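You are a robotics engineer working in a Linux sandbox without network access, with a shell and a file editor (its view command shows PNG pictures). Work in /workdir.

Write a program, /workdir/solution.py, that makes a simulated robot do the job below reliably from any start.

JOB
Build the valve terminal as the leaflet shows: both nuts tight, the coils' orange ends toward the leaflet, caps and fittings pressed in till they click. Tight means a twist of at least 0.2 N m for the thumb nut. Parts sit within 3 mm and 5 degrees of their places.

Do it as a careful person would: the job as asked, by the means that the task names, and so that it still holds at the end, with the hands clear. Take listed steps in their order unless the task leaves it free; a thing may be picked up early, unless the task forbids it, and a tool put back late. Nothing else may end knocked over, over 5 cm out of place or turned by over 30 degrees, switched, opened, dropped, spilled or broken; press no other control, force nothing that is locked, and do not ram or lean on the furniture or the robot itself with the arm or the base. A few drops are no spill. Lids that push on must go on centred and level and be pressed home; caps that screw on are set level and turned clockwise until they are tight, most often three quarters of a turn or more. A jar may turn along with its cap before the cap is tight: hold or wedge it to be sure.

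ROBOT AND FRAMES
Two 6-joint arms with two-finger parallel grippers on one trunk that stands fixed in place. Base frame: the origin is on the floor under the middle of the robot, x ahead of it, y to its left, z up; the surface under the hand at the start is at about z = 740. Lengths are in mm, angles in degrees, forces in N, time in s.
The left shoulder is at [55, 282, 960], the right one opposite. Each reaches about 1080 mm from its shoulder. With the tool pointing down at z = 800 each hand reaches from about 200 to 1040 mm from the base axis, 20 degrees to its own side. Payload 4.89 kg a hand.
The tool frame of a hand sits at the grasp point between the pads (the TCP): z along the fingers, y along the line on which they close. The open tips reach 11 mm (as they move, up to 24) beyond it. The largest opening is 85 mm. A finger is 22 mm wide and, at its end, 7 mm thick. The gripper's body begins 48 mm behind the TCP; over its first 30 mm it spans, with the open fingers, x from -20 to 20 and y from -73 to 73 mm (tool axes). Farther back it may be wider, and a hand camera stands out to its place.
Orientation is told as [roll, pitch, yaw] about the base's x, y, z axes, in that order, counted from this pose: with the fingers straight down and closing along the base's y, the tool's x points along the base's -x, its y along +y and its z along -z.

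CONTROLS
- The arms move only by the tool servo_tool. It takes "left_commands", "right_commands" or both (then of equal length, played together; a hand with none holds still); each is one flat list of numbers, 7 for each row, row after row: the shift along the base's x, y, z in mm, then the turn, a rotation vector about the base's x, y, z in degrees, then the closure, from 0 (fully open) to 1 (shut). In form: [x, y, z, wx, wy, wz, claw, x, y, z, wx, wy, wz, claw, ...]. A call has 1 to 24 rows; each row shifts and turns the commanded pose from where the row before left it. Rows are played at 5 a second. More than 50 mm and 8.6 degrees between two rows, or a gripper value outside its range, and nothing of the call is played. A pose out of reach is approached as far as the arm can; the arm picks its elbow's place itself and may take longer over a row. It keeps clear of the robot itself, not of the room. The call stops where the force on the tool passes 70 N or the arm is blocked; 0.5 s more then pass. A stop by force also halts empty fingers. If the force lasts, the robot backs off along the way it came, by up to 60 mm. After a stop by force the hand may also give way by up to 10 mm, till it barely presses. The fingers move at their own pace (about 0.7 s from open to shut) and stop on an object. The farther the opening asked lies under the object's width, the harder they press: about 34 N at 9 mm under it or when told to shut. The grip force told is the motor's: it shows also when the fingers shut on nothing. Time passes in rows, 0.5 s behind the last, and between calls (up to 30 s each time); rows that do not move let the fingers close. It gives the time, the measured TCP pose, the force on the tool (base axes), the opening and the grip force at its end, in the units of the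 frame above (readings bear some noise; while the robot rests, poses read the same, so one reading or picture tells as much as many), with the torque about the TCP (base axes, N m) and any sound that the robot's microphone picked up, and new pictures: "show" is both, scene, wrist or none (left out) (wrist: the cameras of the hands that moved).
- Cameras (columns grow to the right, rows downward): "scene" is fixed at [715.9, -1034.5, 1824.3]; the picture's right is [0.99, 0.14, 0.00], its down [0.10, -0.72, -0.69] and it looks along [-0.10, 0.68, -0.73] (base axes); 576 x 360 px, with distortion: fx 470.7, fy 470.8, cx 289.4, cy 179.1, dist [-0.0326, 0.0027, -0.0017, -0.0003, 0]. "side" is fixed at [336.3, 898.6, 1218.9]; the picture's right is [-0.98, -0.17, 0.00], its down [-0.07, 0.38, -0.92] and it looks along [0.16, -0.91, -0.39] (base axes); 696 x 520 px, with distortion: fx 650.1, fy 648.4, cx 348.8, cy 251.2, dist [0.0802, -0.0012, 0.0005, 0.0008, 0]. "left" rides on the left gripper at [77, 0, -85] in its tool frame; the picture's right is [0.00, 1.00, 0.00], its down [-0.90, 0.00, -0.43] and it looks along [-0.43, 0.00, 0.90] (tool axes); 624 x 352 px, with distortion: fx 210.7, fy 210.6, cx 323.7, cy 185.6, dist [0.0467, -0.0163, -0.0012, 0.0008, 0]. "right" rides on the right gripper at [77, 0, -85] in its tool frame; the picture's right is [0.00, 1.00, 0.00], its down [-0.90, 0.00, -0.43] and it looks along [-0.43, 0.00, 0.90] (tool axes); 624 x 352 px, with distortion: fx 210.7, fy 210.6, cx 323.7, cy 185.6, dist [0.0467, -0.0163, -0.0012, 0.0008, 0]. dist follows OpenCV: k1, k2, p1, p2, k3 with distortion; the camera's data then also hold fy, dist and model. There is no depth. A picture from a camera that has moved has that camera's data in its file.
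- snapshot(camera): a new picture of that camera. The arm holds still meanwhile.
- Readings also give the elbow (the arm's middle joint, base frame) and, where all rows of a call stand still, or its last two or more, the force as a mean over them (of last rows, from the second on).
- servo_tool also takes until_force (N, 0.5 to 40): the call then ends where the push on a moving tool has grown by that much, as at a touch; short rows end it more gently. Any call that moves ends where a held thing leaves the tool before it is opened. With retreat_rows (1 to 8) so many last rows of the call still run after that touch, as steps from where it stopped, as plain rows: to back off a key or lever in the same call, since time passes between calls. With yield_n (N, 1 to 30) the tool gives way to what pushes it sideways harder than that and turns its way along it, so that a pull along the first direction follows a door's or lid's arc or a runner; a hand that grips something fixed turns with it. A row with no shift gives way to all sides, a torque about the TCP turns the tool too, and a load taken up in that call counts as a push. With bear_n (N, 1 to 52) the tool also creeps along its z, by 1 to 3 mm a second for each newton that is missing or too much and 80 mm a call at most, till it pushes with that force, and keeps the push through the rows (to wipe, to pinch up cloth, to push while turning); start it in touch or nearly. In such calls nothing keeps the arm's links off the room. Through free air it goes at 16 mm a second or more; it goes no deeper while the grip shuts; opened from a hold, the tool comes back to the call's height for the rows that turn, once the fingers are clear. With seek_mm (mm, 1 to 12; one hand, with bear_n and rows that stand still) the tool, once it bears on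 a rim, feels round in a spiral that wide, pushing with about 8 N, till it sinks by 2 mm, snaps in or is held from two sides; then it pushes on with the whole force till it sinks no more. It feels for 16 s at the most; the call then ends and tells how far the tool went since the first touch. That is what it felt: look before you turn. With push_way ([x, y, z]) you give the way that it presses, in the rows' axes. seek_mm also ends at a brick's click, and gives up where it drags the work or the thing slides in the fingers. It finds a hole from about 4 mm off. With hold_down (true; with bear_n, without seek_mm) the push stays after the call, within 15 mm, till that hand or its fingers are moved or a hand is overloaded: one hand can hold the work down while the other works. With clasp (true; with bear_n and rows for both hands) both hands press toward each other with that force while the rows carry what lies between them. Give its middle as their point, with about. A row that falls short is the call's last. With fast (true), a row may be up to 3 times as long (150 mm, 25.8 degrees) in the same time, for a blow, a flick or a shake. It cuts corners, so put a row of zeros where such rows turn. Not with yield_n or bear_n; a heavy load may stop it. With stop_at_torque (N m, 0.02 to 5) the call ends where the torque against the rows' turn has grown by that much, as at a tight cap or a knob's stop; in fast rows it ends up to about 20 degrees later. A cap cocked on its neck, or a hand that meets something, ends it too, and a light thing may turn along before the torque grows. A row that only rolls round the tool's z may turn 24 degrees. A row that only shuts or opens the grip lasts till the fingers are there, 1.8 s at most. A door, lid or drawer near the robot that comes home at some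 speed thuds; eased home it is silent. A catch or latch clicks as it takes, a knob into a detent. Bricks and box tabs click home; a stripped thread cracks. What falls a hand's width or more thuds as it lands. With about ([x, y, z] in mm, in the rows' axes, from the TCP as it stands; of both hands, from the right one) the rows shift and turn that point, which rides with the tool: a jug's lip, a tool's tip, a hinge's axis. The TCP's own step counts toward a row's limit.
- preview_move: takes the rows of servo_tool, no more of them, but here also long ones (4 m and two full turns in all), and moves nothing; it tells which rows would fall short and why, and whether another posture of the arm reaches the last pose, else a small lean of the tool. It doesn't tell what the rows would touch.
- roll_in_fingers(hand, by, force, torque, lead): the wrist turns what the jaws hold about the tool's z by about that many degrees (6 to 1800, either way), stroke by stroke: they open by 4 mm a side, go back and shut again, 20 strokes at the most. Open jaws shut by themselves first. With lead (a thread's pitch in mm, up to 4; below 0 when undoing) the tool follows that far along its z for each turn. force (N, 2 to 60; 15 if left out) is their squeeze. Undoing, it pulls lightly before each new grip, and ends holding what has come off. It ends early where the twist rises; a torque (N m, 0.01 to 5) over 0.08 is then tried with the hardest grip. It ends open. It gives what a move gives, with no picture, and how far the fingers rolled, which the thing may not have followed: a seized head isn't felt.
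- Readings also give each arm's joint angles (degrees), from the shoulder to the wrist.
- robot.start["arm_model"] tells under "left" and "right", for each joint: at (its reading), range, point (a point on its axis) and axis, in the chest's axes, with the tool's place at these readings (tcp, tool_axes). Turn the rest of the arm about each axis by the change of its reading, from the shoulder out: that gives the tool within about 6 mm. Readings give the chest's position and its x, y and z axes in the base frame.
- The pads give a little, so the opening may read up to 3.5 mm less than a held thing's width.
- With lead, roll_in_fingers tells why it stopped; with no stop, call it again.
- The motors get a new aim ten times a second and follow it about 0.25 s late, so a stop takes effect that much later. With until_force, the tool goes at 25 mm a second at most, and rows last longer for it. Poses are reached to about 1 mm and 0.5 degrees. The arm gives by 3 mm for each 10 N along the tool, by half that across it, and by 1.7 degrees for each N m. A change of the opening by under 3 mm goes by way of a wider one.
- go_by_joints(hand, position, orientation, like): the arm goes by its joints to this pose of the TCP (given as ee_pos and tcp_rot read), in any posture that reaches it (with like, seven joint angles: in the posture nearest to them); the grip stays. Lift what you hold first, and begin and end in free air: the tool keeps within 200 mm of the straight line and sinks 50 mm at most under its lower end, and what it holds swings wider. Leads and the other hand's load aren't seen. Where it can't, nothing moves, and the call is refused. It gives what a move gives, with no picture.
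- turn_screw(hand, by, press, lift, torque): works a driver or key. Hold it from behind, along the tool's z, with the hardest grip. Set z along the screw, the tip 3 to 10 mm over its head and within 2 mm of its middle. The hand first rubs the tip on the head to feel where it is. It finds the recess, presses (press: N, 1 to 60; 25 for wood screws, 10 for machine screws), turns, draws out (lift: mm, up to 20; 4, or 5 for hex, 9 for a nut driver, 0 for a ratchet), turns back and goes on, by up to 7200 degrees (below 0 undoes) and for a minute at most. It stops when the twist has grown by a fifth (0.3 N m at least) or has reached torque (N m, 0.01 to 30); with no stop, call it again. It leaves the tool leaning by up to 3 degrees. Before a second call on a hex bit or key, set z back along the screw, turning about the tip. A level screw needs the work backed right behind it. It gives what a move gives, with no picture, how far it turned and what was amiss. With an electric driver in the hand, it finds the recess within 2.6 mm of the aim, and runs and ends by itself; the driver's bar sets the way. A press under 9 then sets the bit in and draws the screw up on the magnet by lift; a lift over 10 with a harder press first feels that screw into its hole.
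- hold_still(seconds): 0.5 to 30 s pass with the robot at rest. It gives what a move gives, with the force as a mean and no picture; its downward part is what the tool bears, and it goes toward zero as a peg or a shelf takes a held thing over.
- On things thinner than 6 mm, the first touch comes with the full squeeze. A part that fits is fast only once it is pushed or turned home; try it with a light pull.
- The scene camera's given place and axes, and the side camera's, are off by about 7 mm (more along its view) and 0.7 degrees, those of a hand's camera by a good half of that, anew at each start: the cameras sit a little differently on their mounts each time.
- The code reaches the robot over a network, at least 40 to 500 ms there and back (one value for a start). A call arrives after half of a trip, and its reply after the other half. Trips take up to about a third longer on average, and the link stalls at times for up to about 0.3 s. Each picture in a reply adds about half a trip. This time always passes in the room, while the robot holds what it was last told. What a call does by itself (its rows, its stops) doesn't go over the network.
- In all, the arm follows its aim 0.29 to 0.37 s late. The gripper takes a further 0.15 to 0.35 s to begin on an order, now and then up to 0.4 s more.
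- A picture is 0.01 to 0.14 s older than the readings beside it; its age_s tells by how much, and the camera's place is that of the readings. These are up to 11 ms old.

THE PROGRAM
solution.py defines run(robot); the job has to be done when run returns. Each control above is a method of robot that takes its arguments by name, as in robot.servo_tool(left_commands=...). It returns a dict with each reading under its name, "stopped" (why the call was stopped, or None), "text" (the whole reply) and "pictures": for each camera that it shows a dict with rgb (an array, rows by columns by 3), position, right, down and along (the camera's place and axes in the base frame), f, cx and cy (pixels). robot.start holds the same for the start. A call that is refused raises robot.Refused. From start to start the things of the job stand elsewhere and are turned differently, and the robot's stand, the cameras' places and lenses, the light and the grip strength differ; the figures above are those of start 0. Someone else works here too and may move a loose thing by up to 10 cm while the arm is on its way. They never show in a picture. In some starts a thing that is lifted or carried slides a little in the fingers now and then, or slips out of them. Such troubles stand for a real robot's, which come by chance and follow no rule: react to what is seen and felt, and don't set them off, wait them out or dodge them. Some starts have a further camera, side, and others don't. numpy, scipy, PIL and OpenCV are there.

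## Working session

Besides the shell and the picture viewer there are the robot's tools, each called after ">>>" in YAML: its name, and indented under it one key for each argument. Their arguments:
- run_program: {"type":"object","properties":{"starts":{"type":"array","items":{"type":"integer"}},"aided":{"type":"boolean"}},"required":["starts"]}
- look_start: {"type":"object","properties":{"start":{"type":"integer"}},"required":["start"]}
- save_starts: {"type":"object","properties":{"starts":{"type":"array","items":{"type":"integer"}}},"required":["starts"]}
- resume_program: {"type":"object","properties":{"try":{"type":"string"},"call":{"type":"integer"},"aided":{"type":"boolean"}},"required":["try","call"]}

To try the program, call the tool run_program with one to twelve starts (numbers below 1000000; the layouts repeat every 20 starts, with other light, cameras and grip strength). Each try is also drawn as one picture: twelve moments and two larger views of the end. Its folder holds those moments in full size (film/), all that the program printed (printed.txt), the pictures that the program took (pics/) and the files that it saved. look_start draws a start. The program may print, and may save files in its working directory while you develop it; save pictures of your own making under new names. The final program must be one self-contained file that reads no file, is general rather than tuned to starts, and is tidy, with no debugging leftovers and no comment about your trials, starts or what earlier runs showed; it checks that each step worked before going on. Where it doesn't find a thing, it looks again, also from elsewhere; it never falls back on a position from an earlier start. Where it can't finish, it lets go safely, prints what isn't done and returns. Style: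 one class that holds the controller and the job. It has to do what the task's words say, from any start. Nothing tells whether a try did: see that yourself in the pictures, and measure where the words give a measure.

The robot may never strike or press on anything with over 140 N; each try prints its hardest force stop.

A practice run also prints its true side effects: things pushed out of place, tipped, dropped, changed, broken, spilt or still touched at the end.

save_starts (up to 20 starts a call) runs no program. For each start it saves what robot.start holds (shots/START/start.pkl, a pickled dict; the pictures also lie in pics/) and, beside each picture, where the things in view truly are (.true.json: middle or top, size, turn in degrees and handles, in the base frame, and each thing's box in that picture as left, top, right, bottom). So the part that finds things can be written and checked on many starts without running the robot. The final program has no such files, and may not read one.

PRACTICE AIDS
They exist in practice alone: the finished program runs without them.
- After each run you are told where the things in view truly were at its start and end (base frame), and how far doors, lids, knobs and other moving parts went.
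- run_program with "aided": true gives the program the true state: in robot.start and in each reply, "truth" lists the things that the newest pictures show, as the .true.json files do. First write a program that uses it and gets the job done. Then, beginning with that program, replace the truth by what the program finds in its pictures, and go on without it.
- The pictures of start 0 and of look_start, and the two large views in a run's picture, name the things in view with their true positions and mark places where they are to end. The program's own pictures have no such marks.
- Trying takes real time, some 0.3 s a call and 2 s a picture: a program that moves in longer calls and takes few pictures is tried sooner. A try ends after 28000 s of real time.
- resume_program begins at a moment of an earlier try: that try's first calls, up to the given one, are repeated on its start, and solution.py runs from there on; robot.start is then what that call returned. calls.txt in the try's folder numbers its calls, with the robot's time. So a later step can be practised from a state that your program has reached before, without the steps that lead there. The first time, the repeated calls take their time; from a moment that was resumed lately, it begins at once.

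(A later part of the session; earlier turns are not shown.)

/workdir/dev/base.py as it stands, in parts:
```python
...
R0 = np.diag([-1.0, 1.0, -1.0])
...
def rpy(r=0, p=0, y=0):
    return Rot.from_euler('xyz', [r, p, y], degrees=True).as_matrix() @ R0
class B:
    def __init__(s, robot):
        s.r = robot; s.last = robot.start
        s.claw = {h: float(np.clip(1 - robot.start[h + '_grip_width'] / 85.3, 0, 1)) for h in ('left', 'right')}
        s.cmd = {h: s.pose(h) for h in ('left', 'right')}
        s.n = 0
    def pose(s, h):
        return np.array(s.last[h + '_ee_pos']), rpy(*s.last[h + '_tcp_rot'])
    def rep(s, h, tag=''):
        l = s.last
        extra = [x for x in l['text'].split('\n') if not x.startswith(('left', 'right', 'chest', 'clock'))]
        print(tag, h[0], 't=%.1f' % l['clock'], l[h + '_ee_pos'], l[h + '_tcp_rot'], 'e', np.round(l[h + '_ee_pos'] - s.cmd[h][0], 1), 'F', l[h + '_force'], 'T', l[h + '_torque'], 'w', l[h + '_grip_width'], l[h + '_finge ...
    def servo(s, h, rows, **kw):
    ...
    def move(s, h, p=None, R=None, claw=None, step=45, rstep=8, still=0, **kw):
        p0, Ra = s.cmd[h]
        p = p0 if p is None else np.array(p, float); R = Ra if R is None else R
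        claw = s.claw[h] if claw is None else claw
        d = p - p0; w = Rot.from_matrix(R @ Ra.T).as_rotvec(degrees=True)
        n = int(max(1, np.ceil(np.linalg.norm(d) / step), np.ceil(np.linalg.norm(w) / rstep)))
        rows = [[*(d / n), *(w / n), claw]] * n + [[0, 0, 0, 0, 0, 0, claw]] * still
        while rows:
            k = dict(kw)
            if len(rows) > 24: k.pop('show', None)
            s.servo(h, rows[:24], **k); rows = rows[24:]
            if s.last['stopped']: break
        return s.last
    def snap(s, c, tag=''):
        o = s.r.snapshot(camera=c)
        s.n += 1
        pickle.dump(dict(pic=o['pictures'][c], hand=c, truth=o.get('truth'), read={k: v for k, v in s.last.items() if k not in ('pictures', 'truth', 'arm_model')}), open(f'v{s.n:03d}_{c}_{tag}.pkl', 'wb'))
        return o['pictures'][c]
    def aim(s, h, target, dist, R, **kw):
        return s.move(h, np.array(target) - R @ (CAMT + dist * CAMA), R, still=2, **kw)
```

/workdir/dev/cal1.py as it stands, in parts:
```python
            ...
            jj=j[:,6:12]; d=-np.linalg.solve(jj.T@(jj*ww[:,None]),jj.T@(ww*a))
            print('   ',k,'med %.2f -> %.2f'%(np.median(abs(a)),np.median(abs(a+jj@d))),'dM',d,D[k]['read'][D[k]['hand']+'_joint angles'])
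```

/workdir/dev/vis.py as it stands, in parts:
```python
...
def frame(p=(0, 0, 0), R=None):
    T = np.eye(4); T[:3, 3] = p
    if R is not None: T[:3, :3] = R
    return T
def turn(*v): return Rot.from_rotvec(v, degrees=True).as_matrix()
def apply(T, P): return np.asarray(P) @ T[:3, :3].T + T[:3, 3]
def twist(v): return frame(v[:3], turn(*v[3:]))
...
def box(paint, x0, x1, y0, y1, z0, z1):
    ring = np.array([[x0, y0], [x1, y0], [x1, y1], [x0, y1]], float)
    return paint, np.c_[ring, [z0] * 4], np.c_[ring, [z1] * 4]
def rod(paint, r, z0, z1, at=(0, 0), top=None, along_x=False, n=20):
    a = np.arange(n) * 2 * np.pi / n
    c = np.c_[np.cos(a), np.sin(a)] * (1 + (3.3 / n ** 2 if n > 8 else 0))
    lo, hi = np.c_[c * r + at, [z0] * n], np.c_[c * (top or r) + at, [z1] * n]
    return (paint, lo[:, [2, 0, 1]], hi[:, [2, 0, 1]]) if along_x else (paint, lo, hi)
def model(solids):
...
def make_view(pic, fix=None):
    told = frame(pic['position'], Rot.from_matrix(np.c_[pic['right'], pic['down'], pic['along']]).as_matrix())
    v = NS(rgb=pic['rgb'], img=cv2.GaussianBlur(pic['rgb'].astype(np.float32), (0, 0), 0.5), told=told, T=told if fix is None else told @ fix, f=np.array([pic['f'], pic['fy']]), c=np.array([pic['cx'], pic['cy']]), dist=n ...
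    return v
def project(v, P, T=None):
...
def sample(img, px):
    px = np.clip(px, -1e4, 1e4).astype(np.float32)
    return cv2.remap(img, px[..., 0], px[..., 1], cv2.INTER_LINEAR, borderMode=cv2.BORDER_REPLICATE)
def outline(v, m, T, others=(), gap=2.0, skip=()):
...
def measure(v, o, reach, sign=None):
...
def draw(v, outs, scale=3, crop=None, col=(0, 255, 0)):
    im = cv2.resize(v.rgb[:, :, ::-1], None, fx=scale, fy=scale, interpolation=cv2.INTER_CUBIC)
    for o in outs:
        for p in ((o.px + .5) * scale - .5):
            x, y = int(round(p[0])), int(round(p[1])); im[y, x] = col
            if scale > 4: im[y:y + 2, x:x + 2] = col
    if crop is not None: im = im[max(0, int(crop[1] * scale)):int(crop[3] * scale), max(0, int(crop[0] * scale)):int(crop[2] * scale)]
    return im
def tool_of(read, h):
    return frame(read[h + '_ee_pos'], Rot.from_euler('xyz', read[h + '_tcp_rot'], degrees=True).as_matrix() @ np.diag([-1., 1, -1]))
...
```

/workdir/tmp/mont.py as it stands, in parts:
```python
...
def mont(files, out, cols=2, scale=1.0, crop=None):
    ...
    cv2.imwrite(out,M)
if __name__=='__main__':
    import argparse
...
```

```bash
cd /workdir; cat >> dev/base.py <<'E'
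    def exact(s, h, p, R=None, n=3, tol=0.25, **kw):
        s.move(h, p, R, still=1, **kw)
        Rt = s.cmd[h][1] if R is None else R
        for _ in range(n):
            q, Rq = s.pose(h); e = np.array(p) - q; w = Rot.from_matrix(Rt @ Rq.T).as_rotvec(degrees=True)
            if np.linalg.norm(e) < tol and np.linalg.norm(w) < .25: break
            s.servo(h, [[*e, *w, s.claw[h]], [0] * 6 + [s.claw[h]]])
            if s.verbose: print('    corr', e.round(1), w.round(1), '->', (np.array(p) - s.pose(h)[0]).round(1))
    verbose = True
E
cat dev/base.py > solution.py; cat >> solution.py <<'E'
def run(robot):
    b = B(robot); h = 'right'; t0 = time.time()
    P = np.array([520., -130, 1000])
    RL = rpy(0, -64.5, -90)
    def watch():
        b.move('left', [500, 300, 1000], rpy(0, 0, -90))
        b.aim('left', P + [0, 0, -15], 165, RL)
    b.move('left', [450, 500, 1050])
    def u(a): return np.array([np.cos(np.radians(a)), np.sin(np.radians(a))])
    parts = [('wvalve', np.array([382, 173]) + 6 * u(105), 772, 105, 26), ('coil', np.array([384, -253]) - 6.5 * u(162), 769, -18, 24), ('cap', (428, -189), 767, 0, 18), ('nut', (636, -249), 768, 0, 27),
             ('sil', (786, -371), 792, 0, 16), ('gauge', (859.7, -347.2), 793, 0, 40), ('green', (867.5, -438), 780, 0, 18)]
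    for k, (name, xy, z, yaw, w) in enumerate(parts):
        R = rpy(0, 0, yaw); op = 1 - (w + 16) / 85.3
        b.move(h, [*xy, 900], R, claw=op)
        b.exact(h, [*xy, z + 50], R); b.snap(h, name + '_pre')
        b.exact(h, [*xy, z], R, step=15)
        b.move(h, claw=1); b.rep(h, name)
        b.move(h, [*xy, z + 20], step=10); b.move(h, [*xy, 950])
        b.move(h, P, rpy(), still=2); b.rep(h, ' held'); b.snap(h, name + '_held')
        if k == 0: watch()
        b.snap('left', name + '_side')
        b.move(h, P, rpy(0, 0, 90) if name != 'wvalve' else rpy(0, 0, -90), still=2); b.snap('left', name + '_front')
        b.move(h, P + [0, -15, -15], rpy(60, 0, 0), still=2); b.snap('left', name + '_under')
        b.move(h, P, rpy())
        if k == 0:
            b.move('left', [500, 300, 1000], rpy(0, 0, -90)); b.move('left', [450, 520, 1050])
        b.move(h, [*xy, 950], R); b.move(h, [*xy, z + 20]); b.move(h, [*xy, z + .5], step=5, still=1); b.move(h, claw=op); b.move(h, [*xy, 900], step=30)
        if k == 0:
            b.move(h, P, rpy(0, 0, -90), claw=0, still=5); watch(); b.snap('left', 'open_front')
        print(time.time() - t0)
    b.move('left', [500, 300, 1000], rpy(0, 0, -90)); b.aim('left', P + [0, 0, 100], 330, RL)
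    b.move(h, P, rpy(), claw=0, still=5); b.snap('left', 'hand_side')
    b.move(h, P, rpy(0, 0, 90), still=2); b.snap('left', 'hand_front')
    b.move('left', [500, 400, 1000], rpy(0, 0, -90))
    for tgt, yaw in (([536, -176, 800], 0), ([536, -176, 800], 60), ([540, -110, 770], 0), ([540, -110, 770], 70)):
        b.aim(h, tgt, 165, rpy(0, -20, yaw)); b.snap(h, 'stud'); b.rep(h)
E
```

```text
(no output)
```

>>> run_program:
  starts: [0]

```text
start 0: the program crashed; ended at 72 s after 39 calls; force stops 1, the hardest at 79 N; side effects: none; picture: runs/005_start0/film.png
truly, at the start (base frame, mm): blue solenoid valve middle [582.0, 278.0, 776.0], turned -90.0 degrees; solenoid coil middle [579.0, -382.0, 757.0], turned -171.0 degrees; white solenoid valve middle [382.0, 173.0, 772.0], turned 15.0 degrees; solenoid coil middle [538.0, -471.0, 753.0], turned 66.0 degrees; white solenoid valve middle [700.0, 246.0, 776.0], turned 103.0 degrees; solenoid coil middle [384.0, -253.0, 753.0], turned 72.0 degrees; blue solenoid valve middle [521.0, 390.0, 772.0], turned 39.0 degrees; solenoid coil middle [446.0, -486.0, 753.0], turned -146.0 degrees; clamp bar middle [619.0, -81.0, 745.0], turned -84.0 degrees; red coil cap middle [633.0, 92.0, 747.0], turned -11.0 degrees; red coil cap middle [633.0, 138.0, 747.0], turned 161.0 degrees; red coil cap middle [428.0, -189.0, 747.0], turned -126.0 degrees; red coil cap middle [433.0, -35.0, 747.0], turned -33.0 degrees; thumb nut middle [636.0, -249.0, 747.0], turned -180.0 degrees; thumb nut middle [728.0, -226.0, 751.0], turned -147.0 degrees; exhaust silencer middle [786.0, -371.0, 765.0], turned -48.0 degrees
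truly, at the end (base frame, mm): blue solenoid valve middle [582.0, 278.0, 776.0], turned -90.0 degrees; solenoid coil middle [579.0, -382.0, 757.0], turned -171.0 degrees; white solenoid valve middle [382.0, 174.0, 772.0], turned 15.0 degrees; solenoid coil middle [538.0, -471.0, 753.0], turned 66.0 degrees; white solenoid valve middle [700.0, 246.0, 776.0], turned 103.0 degrees; solenoid coil middle [384.0, -253.0, 753.0], turned 72.0 degrees; blue solenoid valve middle [521.0, 390.0, 772.0], turned 39.0 degrees; solenoid coil middle [446.0, -486.0, 753.0], turned -146.0 degrees; clamp bar middle [619.0, -81.0, 745.0], turned -84.0 degrees; red coil cap middle [633.0, 92.0, 747.0], turned -11.0 degrees; red coil cap middle [633.0, 138.0, 747.0], turned 161.0 degrees; red coil cap middle [428.0, -189.0, 747.0], turned -126.0 degrees; red coil cap middle [433.0, -35.0, 747.0], turned -33.0 degrees; thumb nut middle [636.0, -249.0, 747.0], turned -180.0 degrees; thumb nut middle [728.0, -226.0, 751.0], turned -147.0 degrees; exhaust silencer middle [786.0, -371.0, 765.0], turned -48.0 degrees
    corr [ 1.7 -0.6 -1.9] [-0.1  0.1 -0.1] -> [-0.4 -0.1  0.4]
    corr [-0.4 -0.1  0.4] [-0.1  0.1 -0.1] -> [-0.5  0.5  0. ]
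    corr [-0.5  0.5  0. ] [ 0.4 -0.3 -0.1] -> [-0.2 -0.4  0.1]
    corr [ 1.  -0.4 -1.6] [ 0.   0.  -0.1] -> [ 0.1 -0.6 -0.6]
    corr [ 0.1 -0.6 -0.6] [ 0.   0.  -0.1] -> [-1.1 -0.1  1.3]
    corr [-1.1 -0.1  1.3] [ 0.   0.  -0.1] -> [ 0.   0.1 -1. ]
wvalve r t=18.7 [380.5, 178.7, 772.9] [0.0, 0.0, 104.6] e [-0.1  1.   1.8] F [-0.7, 0.1, 1.2] T [0.06, 0.01, 0.03] w 25.9 33.6 
 held r t=25.8 [519.0, -131.1, 1001.5] [0.1, 0.0, 0.0] e [-1.  -1.1  1.5] F [0.9, -0.5, -1.0] T [0.0, 0.02, 0.0] w 25.9 33.6 
56.211058378219604
Traceback (most recent call last):
  File "solution.py", line 72, in run
    b.exact(h, [*xy, z + 50], R); b.snap(h, name + '_pre')
    ~~~~~~~^^^^^^^^^^^^^^^^^^^^^
  File "solution.py", line 55, in exact
    s.servo(h, [[*e, *w, s.claw[h]], [0] * 6 + [s.claw[h]]])
    ~~~~~~~^^^^^^^^^^^^^^^^^^^^^^^^^^^^^^^^^^^^^^^^^^^^^^^^^
  File "solution.py", line 21, in servo
    s.last = s.r.servo_tool(**{h + '_commands': [float(v) for r in rows for v in r]}, **kw)
             ~~~~~~~~~~~~~~^^^^^^^^^^^^^^^^^^^^^^^^^^^^^^^^^^^^^^^^^^^^^^^^^^^^^^^^^^^^^^^^
Refused: row 1 steps farther than a row can; nothing moved
```

View /workdir/runs/005_start0/film.png

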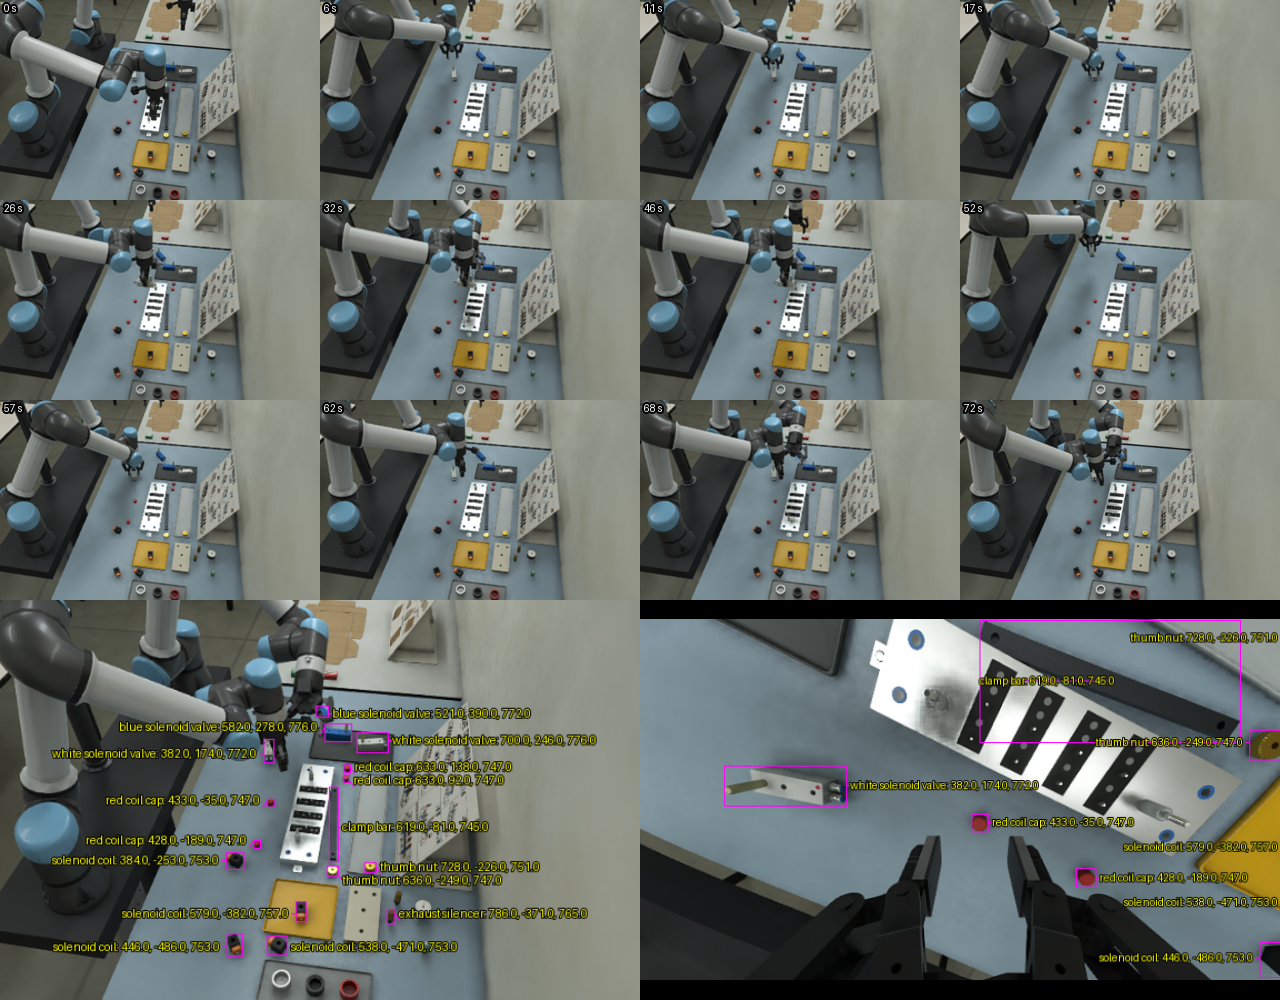

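```bash
cd /workdir/runs/005_start0; cat calls.txt | tail -12 | cut -c1-300
```

```text
27 51.8 s servo_tool
28 53.5 s servo_tool
29 55.4 s servo_tool
30 56.8 s servo_tool
31 58.6 s servo_tool
32 62.3 s servo_tool
33 63.5 s servo_tool
34 65.6 s servo_tool
35 68.3 s servo_tool
36 68.5 s snapshot
37 70.3 s servo_tool
38 71.7 s servo_tool
```

```bash
cd /workdir; python3 - <<'E'
s=open('dev/base.py').read()
s=s.replace("""        rows = [[*(d / n), *(w / n), claw]] * n + [[0, 0, 0, 0, 0, 0, claw]] * still
""","""        ea, eb = (Rot.from_matrix(X @ R0).as_euler('xyz', degrees=True) for X in (Ra, R))
        n = int(max(n, np.ceil(abs(eb - ea).sum() / rstep)))
        Rs = [rpy(*(ea + (eb - ea) * k / n)) for k in range(n + 1)]
        rows = [[*(d / n), *Rot.from_matrix(Rs[k + 1] @ Rs[k].T).as_rotvec(degrees=True), claw] for k in range(n)] + [[0, 0, 0, 0, 0, 0, claw]] * still
""").replace("n=3, tol","n=1, tol")
open('dev/base.py','w').write(s)
t=open('solution.py').read(); t=t[t.index('def run'):]
t=t.replace("""        if k == 0:
            b.move(h, P, rpy(0, 0, -90), claw=0, still=5); watch(); b.snap('left', 'open_front')
""","""        if k == 0:
            b.move(h, P, rpy(), claw=0); watch()
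""")
t=t.replace("rpy(0, 0, 90) if name != 'wvalve' else rpy(0, 0, -90)","rpy(0, 0, 90)")
t+="""    b.move(h, [500, -100, 950], rpy()); b.move(h, [540, -100, 880], still=1); b.rep(h, 'steps')
    for ax in (1, 0, 2):
        for d in (3, .4, .4, .4, .4, -.4, -.4, -.4, -.4, -.4, -.4, -.4, -.4, -3, 3, -3):
            v = [0.] * 7; v[ax] = d; b.servo(h, [v, [0] * 7]); print(ax, d, np.round(b.pose(h)[0] - b.cmd[h][0], 1), b.last[h + '_tcp_rot'])
"""
open('solution.py','w').write(s+t)
E
```

```text
(no output)
```

>>> run_program:
  starts: [0]

```text
start 0: the program ran to its end; ended at 377 s after 227 calls; force stops 0; side effects: none; picture: runs/006_start0/film.png
truly, at the start (base frame, mm): blue solenoid valve middle [582.0, 278.0, 776.0], turned -90.0 degrees; solenoid coil middle [579.0, -382.0, 757.0], turned -171.0 degrees; white solenoid valve middle [382.0, 173.0, 772.0], turned 15.0 degrees; solenoid coil middle [538.0, -471.0, 753.0], turned 66.0 degrees; white solenoid valve middle [700.0, 246.0, 776.0], turned 103.0 degrees; solenoid coil middle [384.0, -253.0, 753.0], turned 72.0 degrees; blue solenoid valve middle [521.0, 390.0, 772.0], turned 39.0 degrees; solenoid coil middle [446.0, -486.0, 753.0], turned -146.0 degrees; clamp bar middle [619.0, -81.0, 745.0], turned -84.0 degrees; red coil cap middle [633.0, 92.0, 747.0], turned -11.0 degrees; red coil cap middle [633.0, 138.0, 747.0], turned 161.0 degrees; red coil cap middle [428.0, -189.0, 747.0], turned -126.0 degrees; red coil cap middle [433.0, -35.0, 747.0], turned -33.0 degrees; thumb nut middle [636.0, -249.0, 747.0], turned -180.0 degrees; thumb nut middle [728.0, -226.0, 751.0], turned -147.0 degrees; exhaust silencer middle [786.0, -371.0, 765.0], turned -48.0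 degrees
truly, at the end (base frame, mm): blue solenoid valve middle [582.0, 278.0, 776.0], turned -90.0 degrees; solenoid coil middle [579.0, -382.0, 757.0], turned -171.0 degrees; white solenoid valve middle [381.0, 174.0, 772.0], turned 15.0 degrees; solenoid coil middle [538.0, -471.0, 753.0], turned 66.0 degrees; white solenoid valve middle [700.0, 246.0, 776.0], turned 103.0 degrees; solenoid coil middle [384.0, -253.0, 753.0], turned 72.0 degrees; blue solenoid valve middle [521.0, 390.0, 772.0], turned 39.0 degrees; solenoid coil middle [446.0, -486.0, 753.0], turned -146.0 degrees; clamp bar middle [619.0, -81.0, 745.0], turned -84.0 degrees; red coil cap middle [633.0, 92.0, 747.0], turned -11.0 degrees; red coil cap middle [633.0, 138.0, 747.0], turned 161.0 degrees; red coil cap middle [427.0, -190.0, 747.0], turned -127.0 degrees; red coil cap middle [433.0, -35.0, 747.0], turned -33.0 degrees; thumb nut middle [636.0, -249.0, 747.0], turned 180.0 degrees; thumb nut middle [728.0, -226.0, 751.0], turned -147.0 degrees; exhaust silencer middle [787.0, -372.0, 765.0], turned -48.0 degrees
 [0.1, -20.4, 59.3] e [-0.2 -1.1 -2.5] F [-0.9, -0.3, 0.3] T [-0.03, 0.01, -0.01] w 85.2 0.1 
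 r t=308.9 [522.9, -110.0, 829.1] [0.3, -20.2, -0.5] e [-0.8 -0.  -3. ] F [0.0, -0.3, 0.0] T [-0.03, -0.04, -0.02] w 85.2 0.1 
 r t=312.3 [534.5, -125.6, 828.7] [0.2, -20.0, 69.5] e [ 0.1 -0.3 -3.4] F [-1.0, 0.3, -0.9] T [0.01, -0.01, 0.02] w 85.2 0.1 
steps r t=317.2 [538.7, -101.6, 875.6] [-0.2, -0.2, -0.6] e [-1.3 -1.6 -4.4] F [0.5, -0.5, 0.1] T [-0.01, 0.01, -0.01] w 85.2 0.1 
1 3 [-0.8 -1.2 -4.4] [-0.2, -0.2, -0.6]
1 0.4 [-0.8 -0.6 -4.4] [-0.2, -0.2, -0.6]
1 0.4 [ 0.  -0.8 -3.3] [-0.2, -0.2, -0.6]
1 0.4 [-0.2 -0.3 -3.4] [-0.2, -0.2, -0.6]
1 0.4 [-0.2 -0.7 -3.4] [-0.2, -0.2, -0.6]
1 -0.4 [-0.2 -0.3 -3.4] [-0.2, -0.2, -0.6]
1 -0.4 [ 0.2 -1.1 -3.3] [-0.2, -0.2, -0.6]
1 -0.4 [ 0.2 -1.5 -3.4] [-0.1, -0.2, -0.6]
1 -0.4 [ 0.2 -1.  -3.4] [-0.2, -0.2, -0.6]
1 -0.4 [ 0.3 -1.8 -3.4] [-0.1, -0.2, -0.6]
1 -0.4 [ 0.3 -1.4 -3.4] [-0.2, -0.2, -0.6]
1 -0.4 [ 0.3 -1.  -3.4] [-0.2, -0.2, -0.6]
1 -0.4 [ 0.3 -0.6 -3.4] [-0.2, -0.2, -0.6]
1 -3 [-0.5 -0.6 -3.3] [-0.1, -0.2, -0.6]
1 3 [ 0.3 -1.5 -3.5] [-0.2, -0.2, -0.6]
1 -3 [-0.3 -0.6 -3.5] [-0.1, -0.2, -0.6]
0 3 [ 0.  -1.1 -2.3] [-0.2, -0.2, -0.6]
0 0.4 [-0.5 -1.1 -2.4] [-0.2, -0.2, -0.6]
0 0.4 [ 0.  -1.  -3.5] [-0.2, -0.2, -0.6]
0 0.4 [-0.5 -1.  -3.4] [-0.2, -0.2, -0.6]
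0 0.4 [ 0.1 -0.8 -3.3] [-0.2, -0.2, -0.6]
0 -0.4 [ 0.4 -0.7 -2.3] [-0.2, -0.2, -0.6]
0 -0.4 [-0.1 -0.8 -2.4] [-0.2, -0.2, -0.6]
0 -0.4 [ 0.3 -0.9 -3.4] [-0.2, -0.2, -0.6]
0 -0.4 [-0.4 -0.9 -3.1] [-0.2, -0.2, -0.6]
0 -0.4 [ 0.  -0.9 -3.2] [-0.2, -0.2, -0.6]
0 -0.4 [-0.5 -1.3 -3.2] [-0.2, -0.2, -0.6]
0 -0.4 [-0.1 -1.3 -3.2] [-0.2, -0.2, -0.6]
0 -0.4 [-0.5 -1.3 -3.5] [-0.2, -0.2, -0.6]
0 -3 [-0.8 -0.5 -3.3] [-0.2, -0.2, -0.6]
0 3 [-0.3 -1.2 -3.3] [-0.2, -0.2, -0.6]
0 -3 [-0.6 -0.6 -3.4] [-0.2, -0.2, -0.6]
2 3 [-0.7 -0.6 -3.3] [-0.2, -0.2, -0.6]
2 0.4 [-0.7 -0.6 -3.7] [-0.2, -0.2, -0.6]
2 0.4 [-0.7 -0.6 -3.1] [-0.2, -0.2, -0.6]
2 0.4 [-0.7 -0.6 -3.5] [-0.2, -0.2, -0.6]
2 0.4 [-0.6 -0.4 -2.7] [-0.2, -0.2, -0.6]
2 -0.4 [-0.6 -0.4 -2.3] [-0.2, -0.2, -0.6]
2 -0.4 [-0.9 -0.6 -3.1] [-0.2, -0.2, -0.6]
2 -0.4 [-0.9 -0.6 -2.7] [-0.2, -0.2, -0.6]
2 -0.4 [-0.9 -0.6 -2.3] [-0.2, -0.2, -0.6]
2 -0.4 [-0.8 -0.7 -2.9] [-0.2, -0.2, -0.6]
2 -0.4 [-0.8 -0.7 -2.5] [-0.2, -0.2, -0.6]
2 -0.4 [-0.8 -0.7 -2.1] [-0.2, -0.2, -0.6]
2 -0.4 [-0.9 -0.6 -2.6] [-0.2, -0.2, -0.6]
2 -3 [-0.8 -0.6 -2.5] [-0.2, -0.2, -0.6]
2 3 [-1.  -0.7 -2.3] [-0.2, -0.2, -0.6]
2 -3 [-0.8 -0.5 -2.4] [-0.2, -0.2, -0.6]
```

```bash
cd /workdir/runs/006_start0; head -42 printed.txt | cut -c1-200; ls *.pkl | tr '\n' ' '; python3 - <<'E'
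import pickle,glob,sys,cv2
sys.path.insert(0,'/workdir/tmp'); from mont import mont
ims=[]
for n in ('wvalve','coil','cap','nut','sil','gauge','green'):
    for t in ('side','front','under'):
        f=glob.glob(f'v*_{n}_{t}.pkl')[0]; ims.append(pickle.load(open(f,'rb'))['pic']['rgb'][::-1,::-1,::-1][100:235,220:380].copy())
mont(ims,'/workdir/tmp/a.png',6,2)
E
```

```text
    corr [ 1.4 -0.2 -2. ] [-0.1  0.2  0.1] -> [ 0.2 -0.8  0.4]
    corr [ 0.7 -0.6 -2.2] [ 0.1 -0.3  0.1] -> [-0.1 -0.6  0.5]
wvalve r t=13.9 [380.5, 179.4, 771.6] [-0.3, 0.0, 104.9] e [-0.7  1.2  1.8] F [-0.3, 1.1, 0.9] T [0.01, -0.03, 0.02] w 26.0 34.1 
 held r t=21.0 [519.3, -131.2, 1002.2] [0.0, 0.0, 0.1] e [-0.7 -1.2  2.2] F [0.2, -1.0, -1.2] T [0.01, 0.01, -0.03] w 26.0 34.1 
59.335996866226196
    corr [ 0.2  2.2 -0.9] [0.2 0.  0.2] -> [-0.2 -0.9  0.5]
    corr [-0.4 -0.   0.5] [ 0.3 -0.1  0.2] -> [-0.6 -1.  -0.6]
coil r t=73.3 [390.8, -254.0, 769.6] [0.4, -0.3, -17.7] e [1.  1.  0.1] F [0.7, 0.4, 0.9] T [0.05, 0.06, -0.02] w 24.4 33.8 
 held r t=78.4 [520.4, -133.0, 998.2] [0.0, -0.3, -0.2] e [ 0.4 -3.  -1.8] F [0.0, -1.7, -0.5] T [0.02, 0.05, 0.01] w 24.4 33.5 
90.46233630180359
    corr [ 0.5 -0.2  0.9] [-0.2 -0.1  0.3] -> [-0.3  0.4 -0.1]
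    corr [-1.1 -0.9  1.8] [0.  0.1 0.3] -> [-0.1  0.3 -0.8]
cap r t=108.7 [428.0, -189.3, 767.7] [0.0, -0.1, 0.2] e [ 1.1  0.6 -1.1] F [0.3, -0.3, -0.6] T [-0.02, -0.02, 0.0] w 18.6 33.4 
 held r t=113.5 [521.9, -129.3, 1000.6] [-0.2, 0.0, -0.3] e [1.9 0.7 0.6] F [0.3, 0.2, -0.3] T [0.01, 0.02, -0.01] w 18.6 34.0 
123.31985378265381
    corr [ 1.9 -2.5  0.3] [0.  0.3 0.4] -> [-1.1  1.   0.4]
    corr [-0.8 -1.5  1. ] [0.  0.2 0.4] -> [-0.3  0.7  0. ]
nut r t=144.2 [636.0, -249.7, 768.0] [0.0, 0.3, 0.1] e [ 0.8  0.8 -1. ] F [-0.4, -0.2, 0.2] T [0.02, -0.03, -0.01] w 26.9 33.5 
 held r t=149.2 [517.1, -134.2, 998.1] [0.1, -0.2, -0.4] e [-2.9 -4.2 -1.9] F [0.1, -0.6, -0.3] T [-0.03, -0.01, -0.03] w 26.9 33.7 
156.24106454849243
    corr [0.8 0.5 1.7] [0.1 0.1 0.3] -> [-0.3 -0.4 -0.5]
    corr [-0.1 -0.8  0.7] [0.1 0.1 0.3] -> [-0.4  0.2  0.6]
sil r t=179.8 [786.4, -371.1, 791.4] [-0.1, -0.1, -0.3] e [ 0.5  0.7 -1.3] F [-0.3, 0.2, 0.0] T [-0.03, -0.03, 0.0] w 15.0 33.2 
 held r t=185.7 [520.5, -129.4, 999.5] [-0.1, -0.1, -0.3] e [ 0.5  0.6 -0.5] F [0.6, -0.5, 0.3] T [0.02, -0.02, 0.0] w 15.0 33.3 
192.5062234401703
    corr [ 0.1 -1.7  2.9] [0.1 0.1 0.3] -> [ 0.2 -0.1 -1.1]
    corr [ 0.2 -1.3  1.6] [0.1 0.1 0.3] -> [-0.1 -0.2  0.5]
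gauge r t=216.3 [859.8, -347.0, 792.4] [0.0, -0.1, -0.3] e [-0.1  1.5 -2.2] F [-0.2, 0.1, 0.7] T [-0.02, 0.02, -0.04] w 39.0 34.1 
 held r t=222.4 [519.9, -130.7, 1000.8] [0.0, -0.1, -0.3] e [-0.1 -0.7  0.8] F [0.5, 0.2, -0.7] T [-0.03, 0.0, 0.0] w 39.0 34.1 
233.64843249320984
    corr [ 1.1 -0.4  0.2] [0.1 0.3 0.6] -> [-0.1  0.7  1.1]
    corr [1.6 0.3 1.7] [0.1 0.3 0.6] -> [-0.7 -0.1 -0.4]
green r t=253.4 [868.3, -437.9, 780.3] [-0.2, 0.2, -0.1] e [-0.8 -0.2 -1.4] F [-0.5, 0.5, -0.3] T [-0.03, 0.02, 0.01] w 17.8 33.8 
 held r t=259.7 [518.5, -127.6, 996.9] [-0.1, -0.3, -0.5] e [-1.5  2.4 -3.1] F [0.0, -0.2, -0.1] T [-0.04, 0.01, 0.0] w 17.8 33.7 
267.2658009529114
 r t=302.6 [519.5, -176.6, 860.2] [0.2, -20.2, -0.5] e [-0.2 -0.6 -1.9] F [0.0, 0.0, -0.6] T [0.02, -0.01, -0.02] w 85.2 0.1 
 r t=305.8 [527.7, -191.2, 859.6] [0.1, -20.4, 59.3] e [-0.2 -1.1 -2.5] F [-0.9, -0.3, 0.3] T [-0.03, 0.01, -0.01] w 85.2 0.1 
 r t=308.9 [522.9, -110.0, 829.1] [0.3, -20.2, -0.5] e [-0.8 -0.  -3. ] F [0.0, -0.3, 0.0] T [-0.03, -0.04, -0.02] w 85.2 0.1 
 r t=312.3 [534.5, -125.6, 828.7] [0.2, -20.0, 69.5] e [ 0.1 -0.3 -3.4] F [-1.0, 0.3, -0.9] T [0.01, -0.01, 0.02] w 85.2 0.1 
steps r t=317.2 [538.7, -101.6, 875.6] [-0.2, -0.2, -0.6] e [-1.3 -1.6 -4.4] F [0.5, -0.5, 0.1] T [-0.01, 0.01, -0.01] w 85.2 0.1 
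1 3 [-0.8 -1.2 -4.4] [-0.2, -0.2, -0.6]
1 0.4 [-0.8 -0.6 -4.4] [-0.2, -0.2, -0.6]
v001_right_wvalve_pre.pkl v002_right_wvalve_held.pkl v003_left_wvalve_side.pkl v004_left_wvalve_front.pkl v005_left_wvalve_under.pkl v006_right_coil_pre.pkl v007_right_coil_held.pkl v008_left_coil_side.pkl v009_left_coil_front.pkl v010_left_coil_under.pkl v011_right_cap_pre.pkl v012_right_cap_held.pkl v013_left_cap_side.pkl v014_left_cap_front.pkl v015_left_cap_under.pkl v016_right_nut_pre.pkl v017_right_nut_held.pkl v018_left_nut_side.pkl v019_left_nut_front.pkl v020_left_nut_under.pkl v021_right_sil_pre.pkl v022_right_sil_held.pkl v023_left_sil_side.pkl v024_left_sil_front.pkl v025_left_sil_under.pkl v026_right_gauge_pre.pkl v027_right_gauge_held.pkl v028_left_gauge_side.pkl v029_left_gauge_front.pkl v030_left_gauge_under.pkl v031_right_green_pre.pkl v032_right_green_held.pkl v033_left_green_side.pkl v034_left_green_front.pkl v035_left_green_under.pkl v036_left_hand_side.pkl v037_left_hand_front.pkl v038_right_stud.pkl v039_right_stud.pkl v040_right_stud.pkl v041_right_stud.pkl 
```

View /workdir/tmp/a.png

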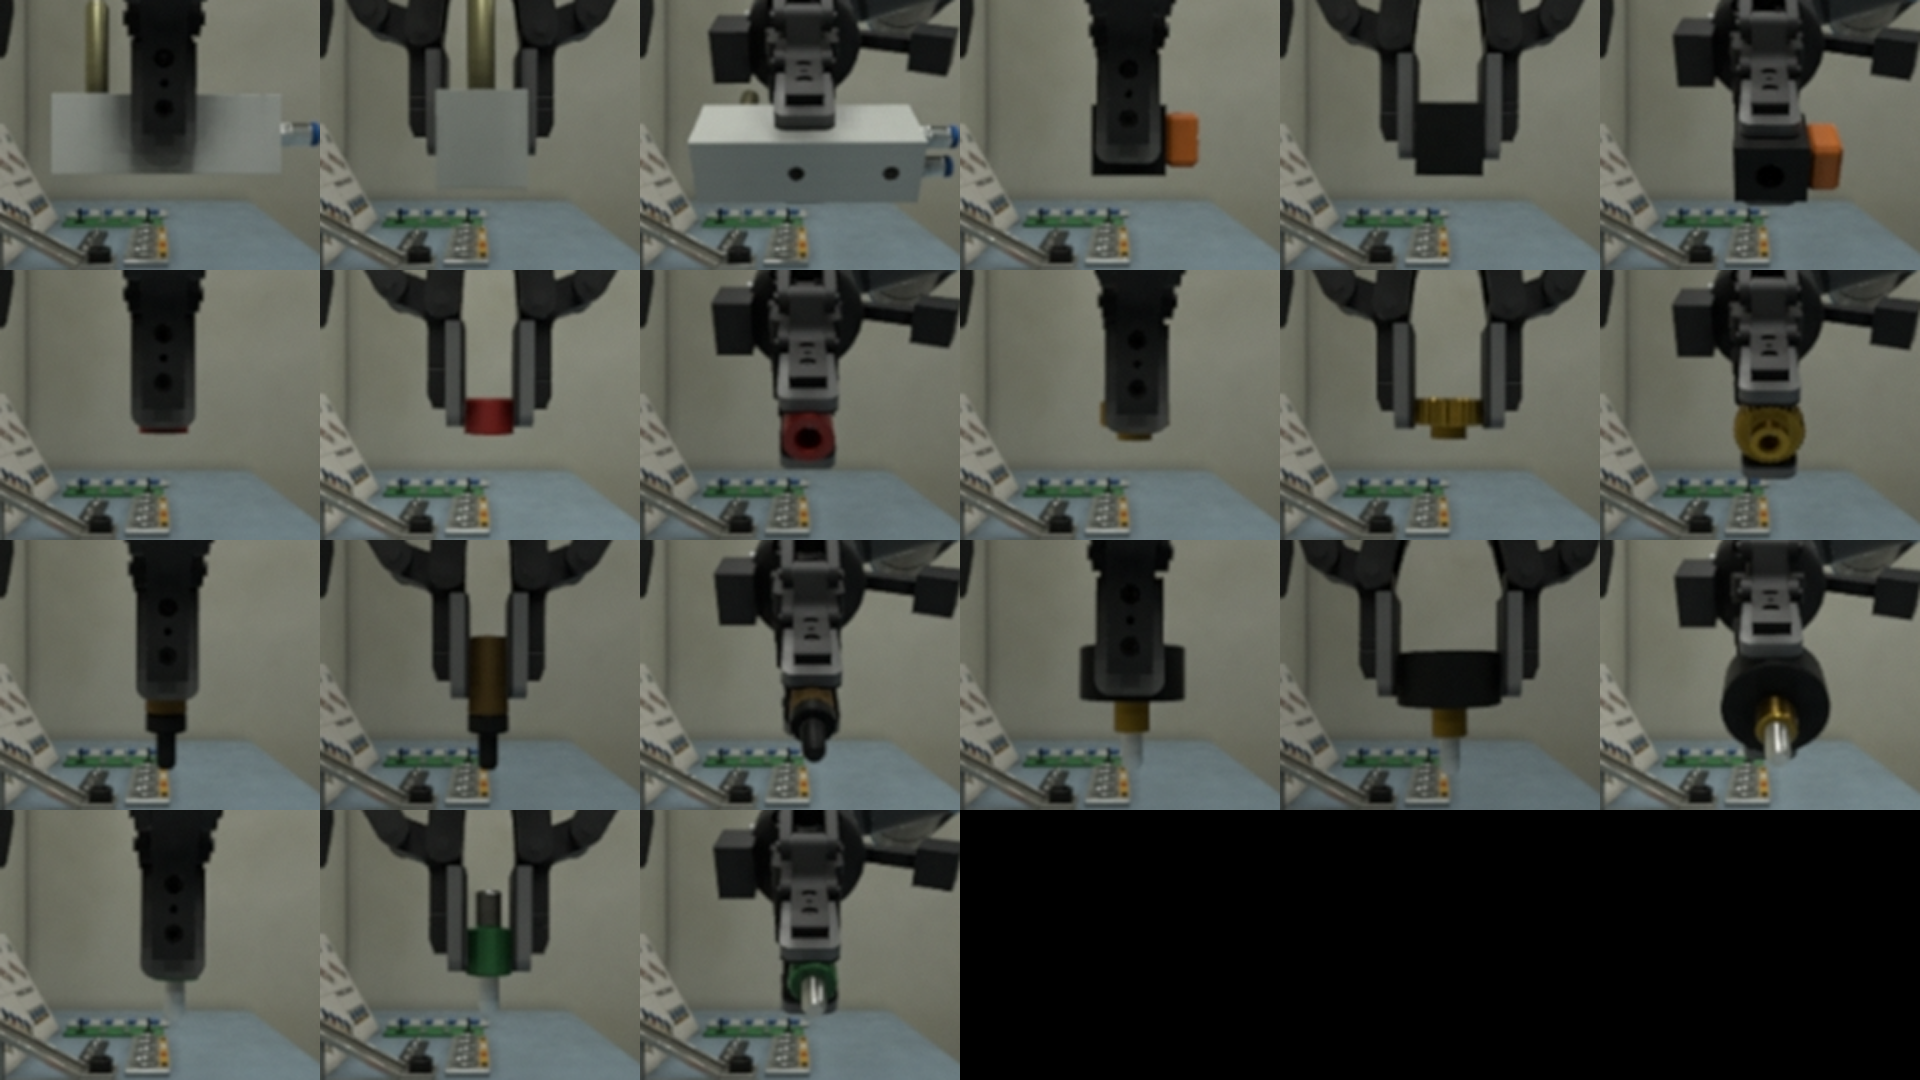

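```bash
cd /workdir
cat > dev/shape.py <<'E'
import sys, glob; sys.path.insert(0, 'dev'); sys.path.insert(0, 'tmp')
from vis import *; from mont import mont
np.set_printoptions(suppress=True,linewidth=200,precision=2)
FIX={'right':pickle.load(open('tmp/fix0.pkl','rb'))[0],'left':pickle.load(open('tmp/fix1.pkl','rb'))[0]}
OFF={'right':[0,.92,-.42],'left':[-.12,-.73,-.27]}
def load(f):
    d=pickle.load(open(f,'rb')); v=make_view(d['pic'],FIX[d['hand']]); v.T[:3,3]-=OFF[d['hand']]
    v.tools={h:tool_of(d['read'],h) for h in ('left','right')}; v.w={h:d['read'][h+'_grip_width'] for h in ('left','right')}
    return v
def tight(w):
    h = w / 2; e = 11 + np.sqrt(57.5 ** 2 - (h - 5.7) ** 2) - 44; S=[box('black', -22, 22, -42, 42, -140, -46)]
    for s in (1, -1):
        S.append(box('black', -12, 12, *sorted([s * (h - .5), s * (h + 10)]), e - 40, e + 1)); S.append(box('black', -14, 14, *sorted([s * (h - 1), s * (h + 30)]), -90, e - 35))
    return model(S)
def fitshape(build, par, views, poses, T0, pri6, reaches=(4,3,2.5,2,1.5,1.5), skip=()):
    keys=list(par); nx=6+len(keys); T=T0
    for reach in reaches:
        m=build(NS(**par))
        O=[outline(v,m,P@T,[(tight(v.w[h]),v.tools[h]) for h in v.w],1.0,skip=skip) for v,P in zip(views,poses)]
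        Z=[measure(v,o,reach) if len(o.e) else (np.zeros(0),np.zeros(0)) for v,o in zip(views,O)]
        def res(x):
            Vv=build(NS(**{k:par[k]+x[6+i] for i,k in enumerate(keys)})).V; r=[]
            for v,P,o,z in zip(views,poses,O,Z):
                W=apply(P@T@twist(x[:6]),Vv); r.append(((project(v,W[m.E[o.e,0]]*(1-o.fr[:,None])+W[m.E[o.e,1]]*o.fr[:,None])-o.px)*o.n).sum(1)-z[0])
            return np.concatenate(r)
        r0=res(np.zeros(nx)); J=np.stack([(res(np.eye(nx)[i]*.01)-r0)/.01 for i in range(nx)],1); w0=np.concatenate([z[1] for z in Z]); x=np.zeros(nx)
        pri=np.r_[pri6,[1. if reach<3.5 else 1e6]*len(keys)]
        for _ in range(6):
            r=r0+J@x; w=w0/(1+(r/(reach*.25))**2); x=-np.linalg.solve(J.T@(J*w[:,None])+np.diag(pri),J.T@(w*r0))
        T=T@twist(x[:6]); par={k:par[k]+x[6+i] for i,k in enumerate(keys)}
    print('med %.2f'%np.median(abs(r)),T[:3,3],{k:round(float(v),1) for k,v in par.items()})
    return T,O
def crop(v,o,size=110,scale=4):
    c=o.px.mean(0) if len(o.px) else np.array([312,176]); c=np.clip(c,size/2,[624-size/2,352-size/2]).astype(int)
    return draw(v,[o],scale,(c[0]-size//2,c[1]-size//2,c[0]+size//2,c[1]+size//2))
if __name__=='__main__':
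  def valve(p):
    return model([box('w',-p.L,p.L,-p.W,p.W,0,p.H),rod('t',p.tr,p.H,p.th,(p.tx,0))]+[rod('k',p.hr,z,z+.1,(x,0),n=12) for x in (p.h1,p.h2) for z in (p.H,)]+[rod('k',p.hr,-.1,0,(x,0),n=12) for x in (p.h1,p.h2)]+[rod('f',p.fr,-p.fl,-p.L,(s*p.fy,p.fz),along_x=True,n=12) for s in (1,-1)])
  shapes=dict(
   wvalve=(valve,dict(L=40,W=13,H=28,tr=4.5,th=64,tx=27,hr=2.7,h1=5,h2=-28,fr=4.5,fl=52,fy=6.5,fz=14),31.6,0),
   coil=(lambda p:model([box('k',-p.a,p.b,-p.W,p.W,0,p.H),box('o',p.b,p.c,-p.ow,p.ow,p.z0,p.z1),rod('h',p.hr,p.H,p.H+.1)]),dict(a=13,b=13,W=12,H=26,c=25,ow=10,z0=3,z1=23,hr=5),29.6,180),
   cap=(lambda p:model([rod('r',p.r,0,p.H)]),dict(r=9.2,H=13.5),27.7,0),
   nut=(lambda p:model([rod('b',p.r,p.z,p.H),rod('b',p.hub,0,p.z),rod('h',p.hr,p.H,p.H+.1,n=12)]),dict(r=13.3,z=4.5,H=15,hub=7,hr=3),28,0),
   sil=(lambda p:model([rod('k',p.sr,0,p.z1),rod('k',p.cr,p.z1,p.z2),rod('b',p.r,p.z2,p.H,top=p.rt)]),dict(sr=3.5,z1=14,cr=8,z2=20,r=7.5,rt=7.2,H=50),51.4,0),
   gauge=(lambda p:model([rod('m',p.sr,0,p.z1),rod('b',p.cr,p.z1,p.z2),rod('k',p.r,p.z2,p.H),rod('w',p.fr,p.H,p.H+.1)]),dict(sr=3.5,z1=14,cr=6.5,z2=26,r=20,H=44,fr=19),52.4,0),
   green=(lambda p:model([rod('m',p.sr,0,p.z1),rod('g',p.r,p.z1,p.z2),rod('m',p.tr,p.z2,p.H)]),dict(sr=3.5,z1=14,r=9,z2=32,tr=5,H=45),40.3,0))
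  ims=[]
  for n,(build,par,z,yaw) in shapes.items():
    views=[load(glob.glob(f'runs/006_start0/v*_{n}_{t}.pkl')[0]) for t in ('held','side','front','under')]
    T0=frame([0,0,z],np.diag([-1.,1,-1])@turn(0,0,yaw)); print(n,end=' ')
    T,O=fitshape(build,par,views,[v.tools['right'] for v in views],T0,[.1,.1,1e6,1,1,1 if n in('wvalve','coil') else 1e6])
    ims.append(crop(views[0],O[0],130,3))
  # studs and pins
  M=frame([548.1,-60,764.1])
  views=[load(f) for f in sorted(glob.glob('runs/006_start0/v*stud.pkl'))]
  b=lambda p:model([rod('s',p.r,0,p.h,(p.x,-p.y)),rod('s',p.tr,p.h,p.H,(p.x,-p.y),n=12)]+[rod('p',p.pr,0,p.ph,(x,y),n=12) for x in (p.p1,p.p2) for y in (-75,-25,25)])
  T,O=fitshape(b,dict(r=7,h=28,x=-12,y=116,tr=3,H=56,pr=2.5,ph=9,p1=5,p2=-28),views,[M]*4,np.eye(4),[1e6]*6)
  ims+=[draw(views[0],[O[0]],3,(260,150,390,280)),draw(views[1],[O[1]],3,(260,150,390,280)),draw(views[2],[O[2]],6,(270,150,335,215))]
  mont(ims,'tmp/a.png',5)
  a=load('runs/006_start0/v036_left_hand_side.pkl'); c=load('runs/006_start0/v037_left_hand_front.pkl'); d=load('runs/006_start0/v004_left_wvalve_front.pkl')
  ims=[]
  for v,ax in ((a,0),(c,1),(d,1)):
    g=np.stack(np.meshgrid(np.arange(-130,130,.4),np.arange(-260,40,.4)),-1); P=np.zeros(g.shape[:2]+(3,)); P[...,ax]=g[...,0]; P[...,2]=g[...,1]
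    im=np.clip(255*(sample(v.img,project(v,apply(v.tools['right'],P)))/255)**.6,0,255).astype(np.uint8)[:,:,::-1].copy()
    for k in range(-120,130,20): cv2.line(im,(int((k+130)/.4),0),(int((k+130)/.4),750),(0,160,0),1); cv2.putText(im,str(k),(int((k+130)/.4),745),0,.4,(0,0,255))
    for k in range(-240,40,20): cv2.line(im,(0,int((k+260)/.4)),(650,int((k+260)/.4)),(0,160,0),1); cv2.putText(im,str(k),(0,int((k+260)/.4)),0,.4,(0,0,255))
    ims.append(im)
  mont(ims,'tmp/b.png',3)
E
python3 dev/shape.py
```

```text
wvalve med 0.27 [ 1.17  0.42 31.6 ] {'L': 39.8, 'W': 12.9, 'H': 28.7, 'tr': 4.4, 'th': 63.6, 'tx': 25.8, 'hr': 2.9, 'h1': 4.0, 'h2': -28.9, 'fr': 4.3, 'fl': 51.4, 'fy': 6.3, 'fz': 14.5}
coil med 0.29 [-0.25 -0.32 29.59] {'a': 12.7, 'b': 14.0, 'W': 12.6, 'H': 26.8, 'c': 25.7, 'ow': 9.8, 'z0': 5.7, 'z1': 21.6, 'hr': 4.9}
cap med 0.32 [-0.27  0.32 27.69] {'r': 9.0, 'H': 13.2}
nut med 0.38 [-0.1 -0.2 28. ] {'r': 12.5, 'z': 5.6, 'H': 15.2, 'hub': 6.9, 'hr': 3.2}
sil med 0.26 [-0.19  0.09 51.4 ] {'sr': 3.5, 'z1': 15.0, 'cr': 7.5, 'z2': 21.6, 'r': 7.5, 'rt': 6.4, 'H': 50.1}
gauge med 0.27 [ 1.38  0.39 52.4 ] {'sr': 4.0, 'z1': 14.4, 'cr': 6.6, 'z2': 26.5, 'r': 19.7, 'H': 46.0, 'fr': 18.6}
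green med 0.33 [ 1.24  0.44 40.29] {'sr': 3.7, 'z1': 14.9, 'r': 8.7, 'z2': 32.1, 'tr': 4.8, 'H': 45.7}
med 0.36 [-0.  0.  0.] {'r': 6.8, 'h': 27.8, 'x': -12.4, 'y': 115.8, 'tr': 2.9, 'H': 56.1, 'pr': 2.5, 'ph': 9.1, 'p1': 4.0, 'p2': -29.3}
```

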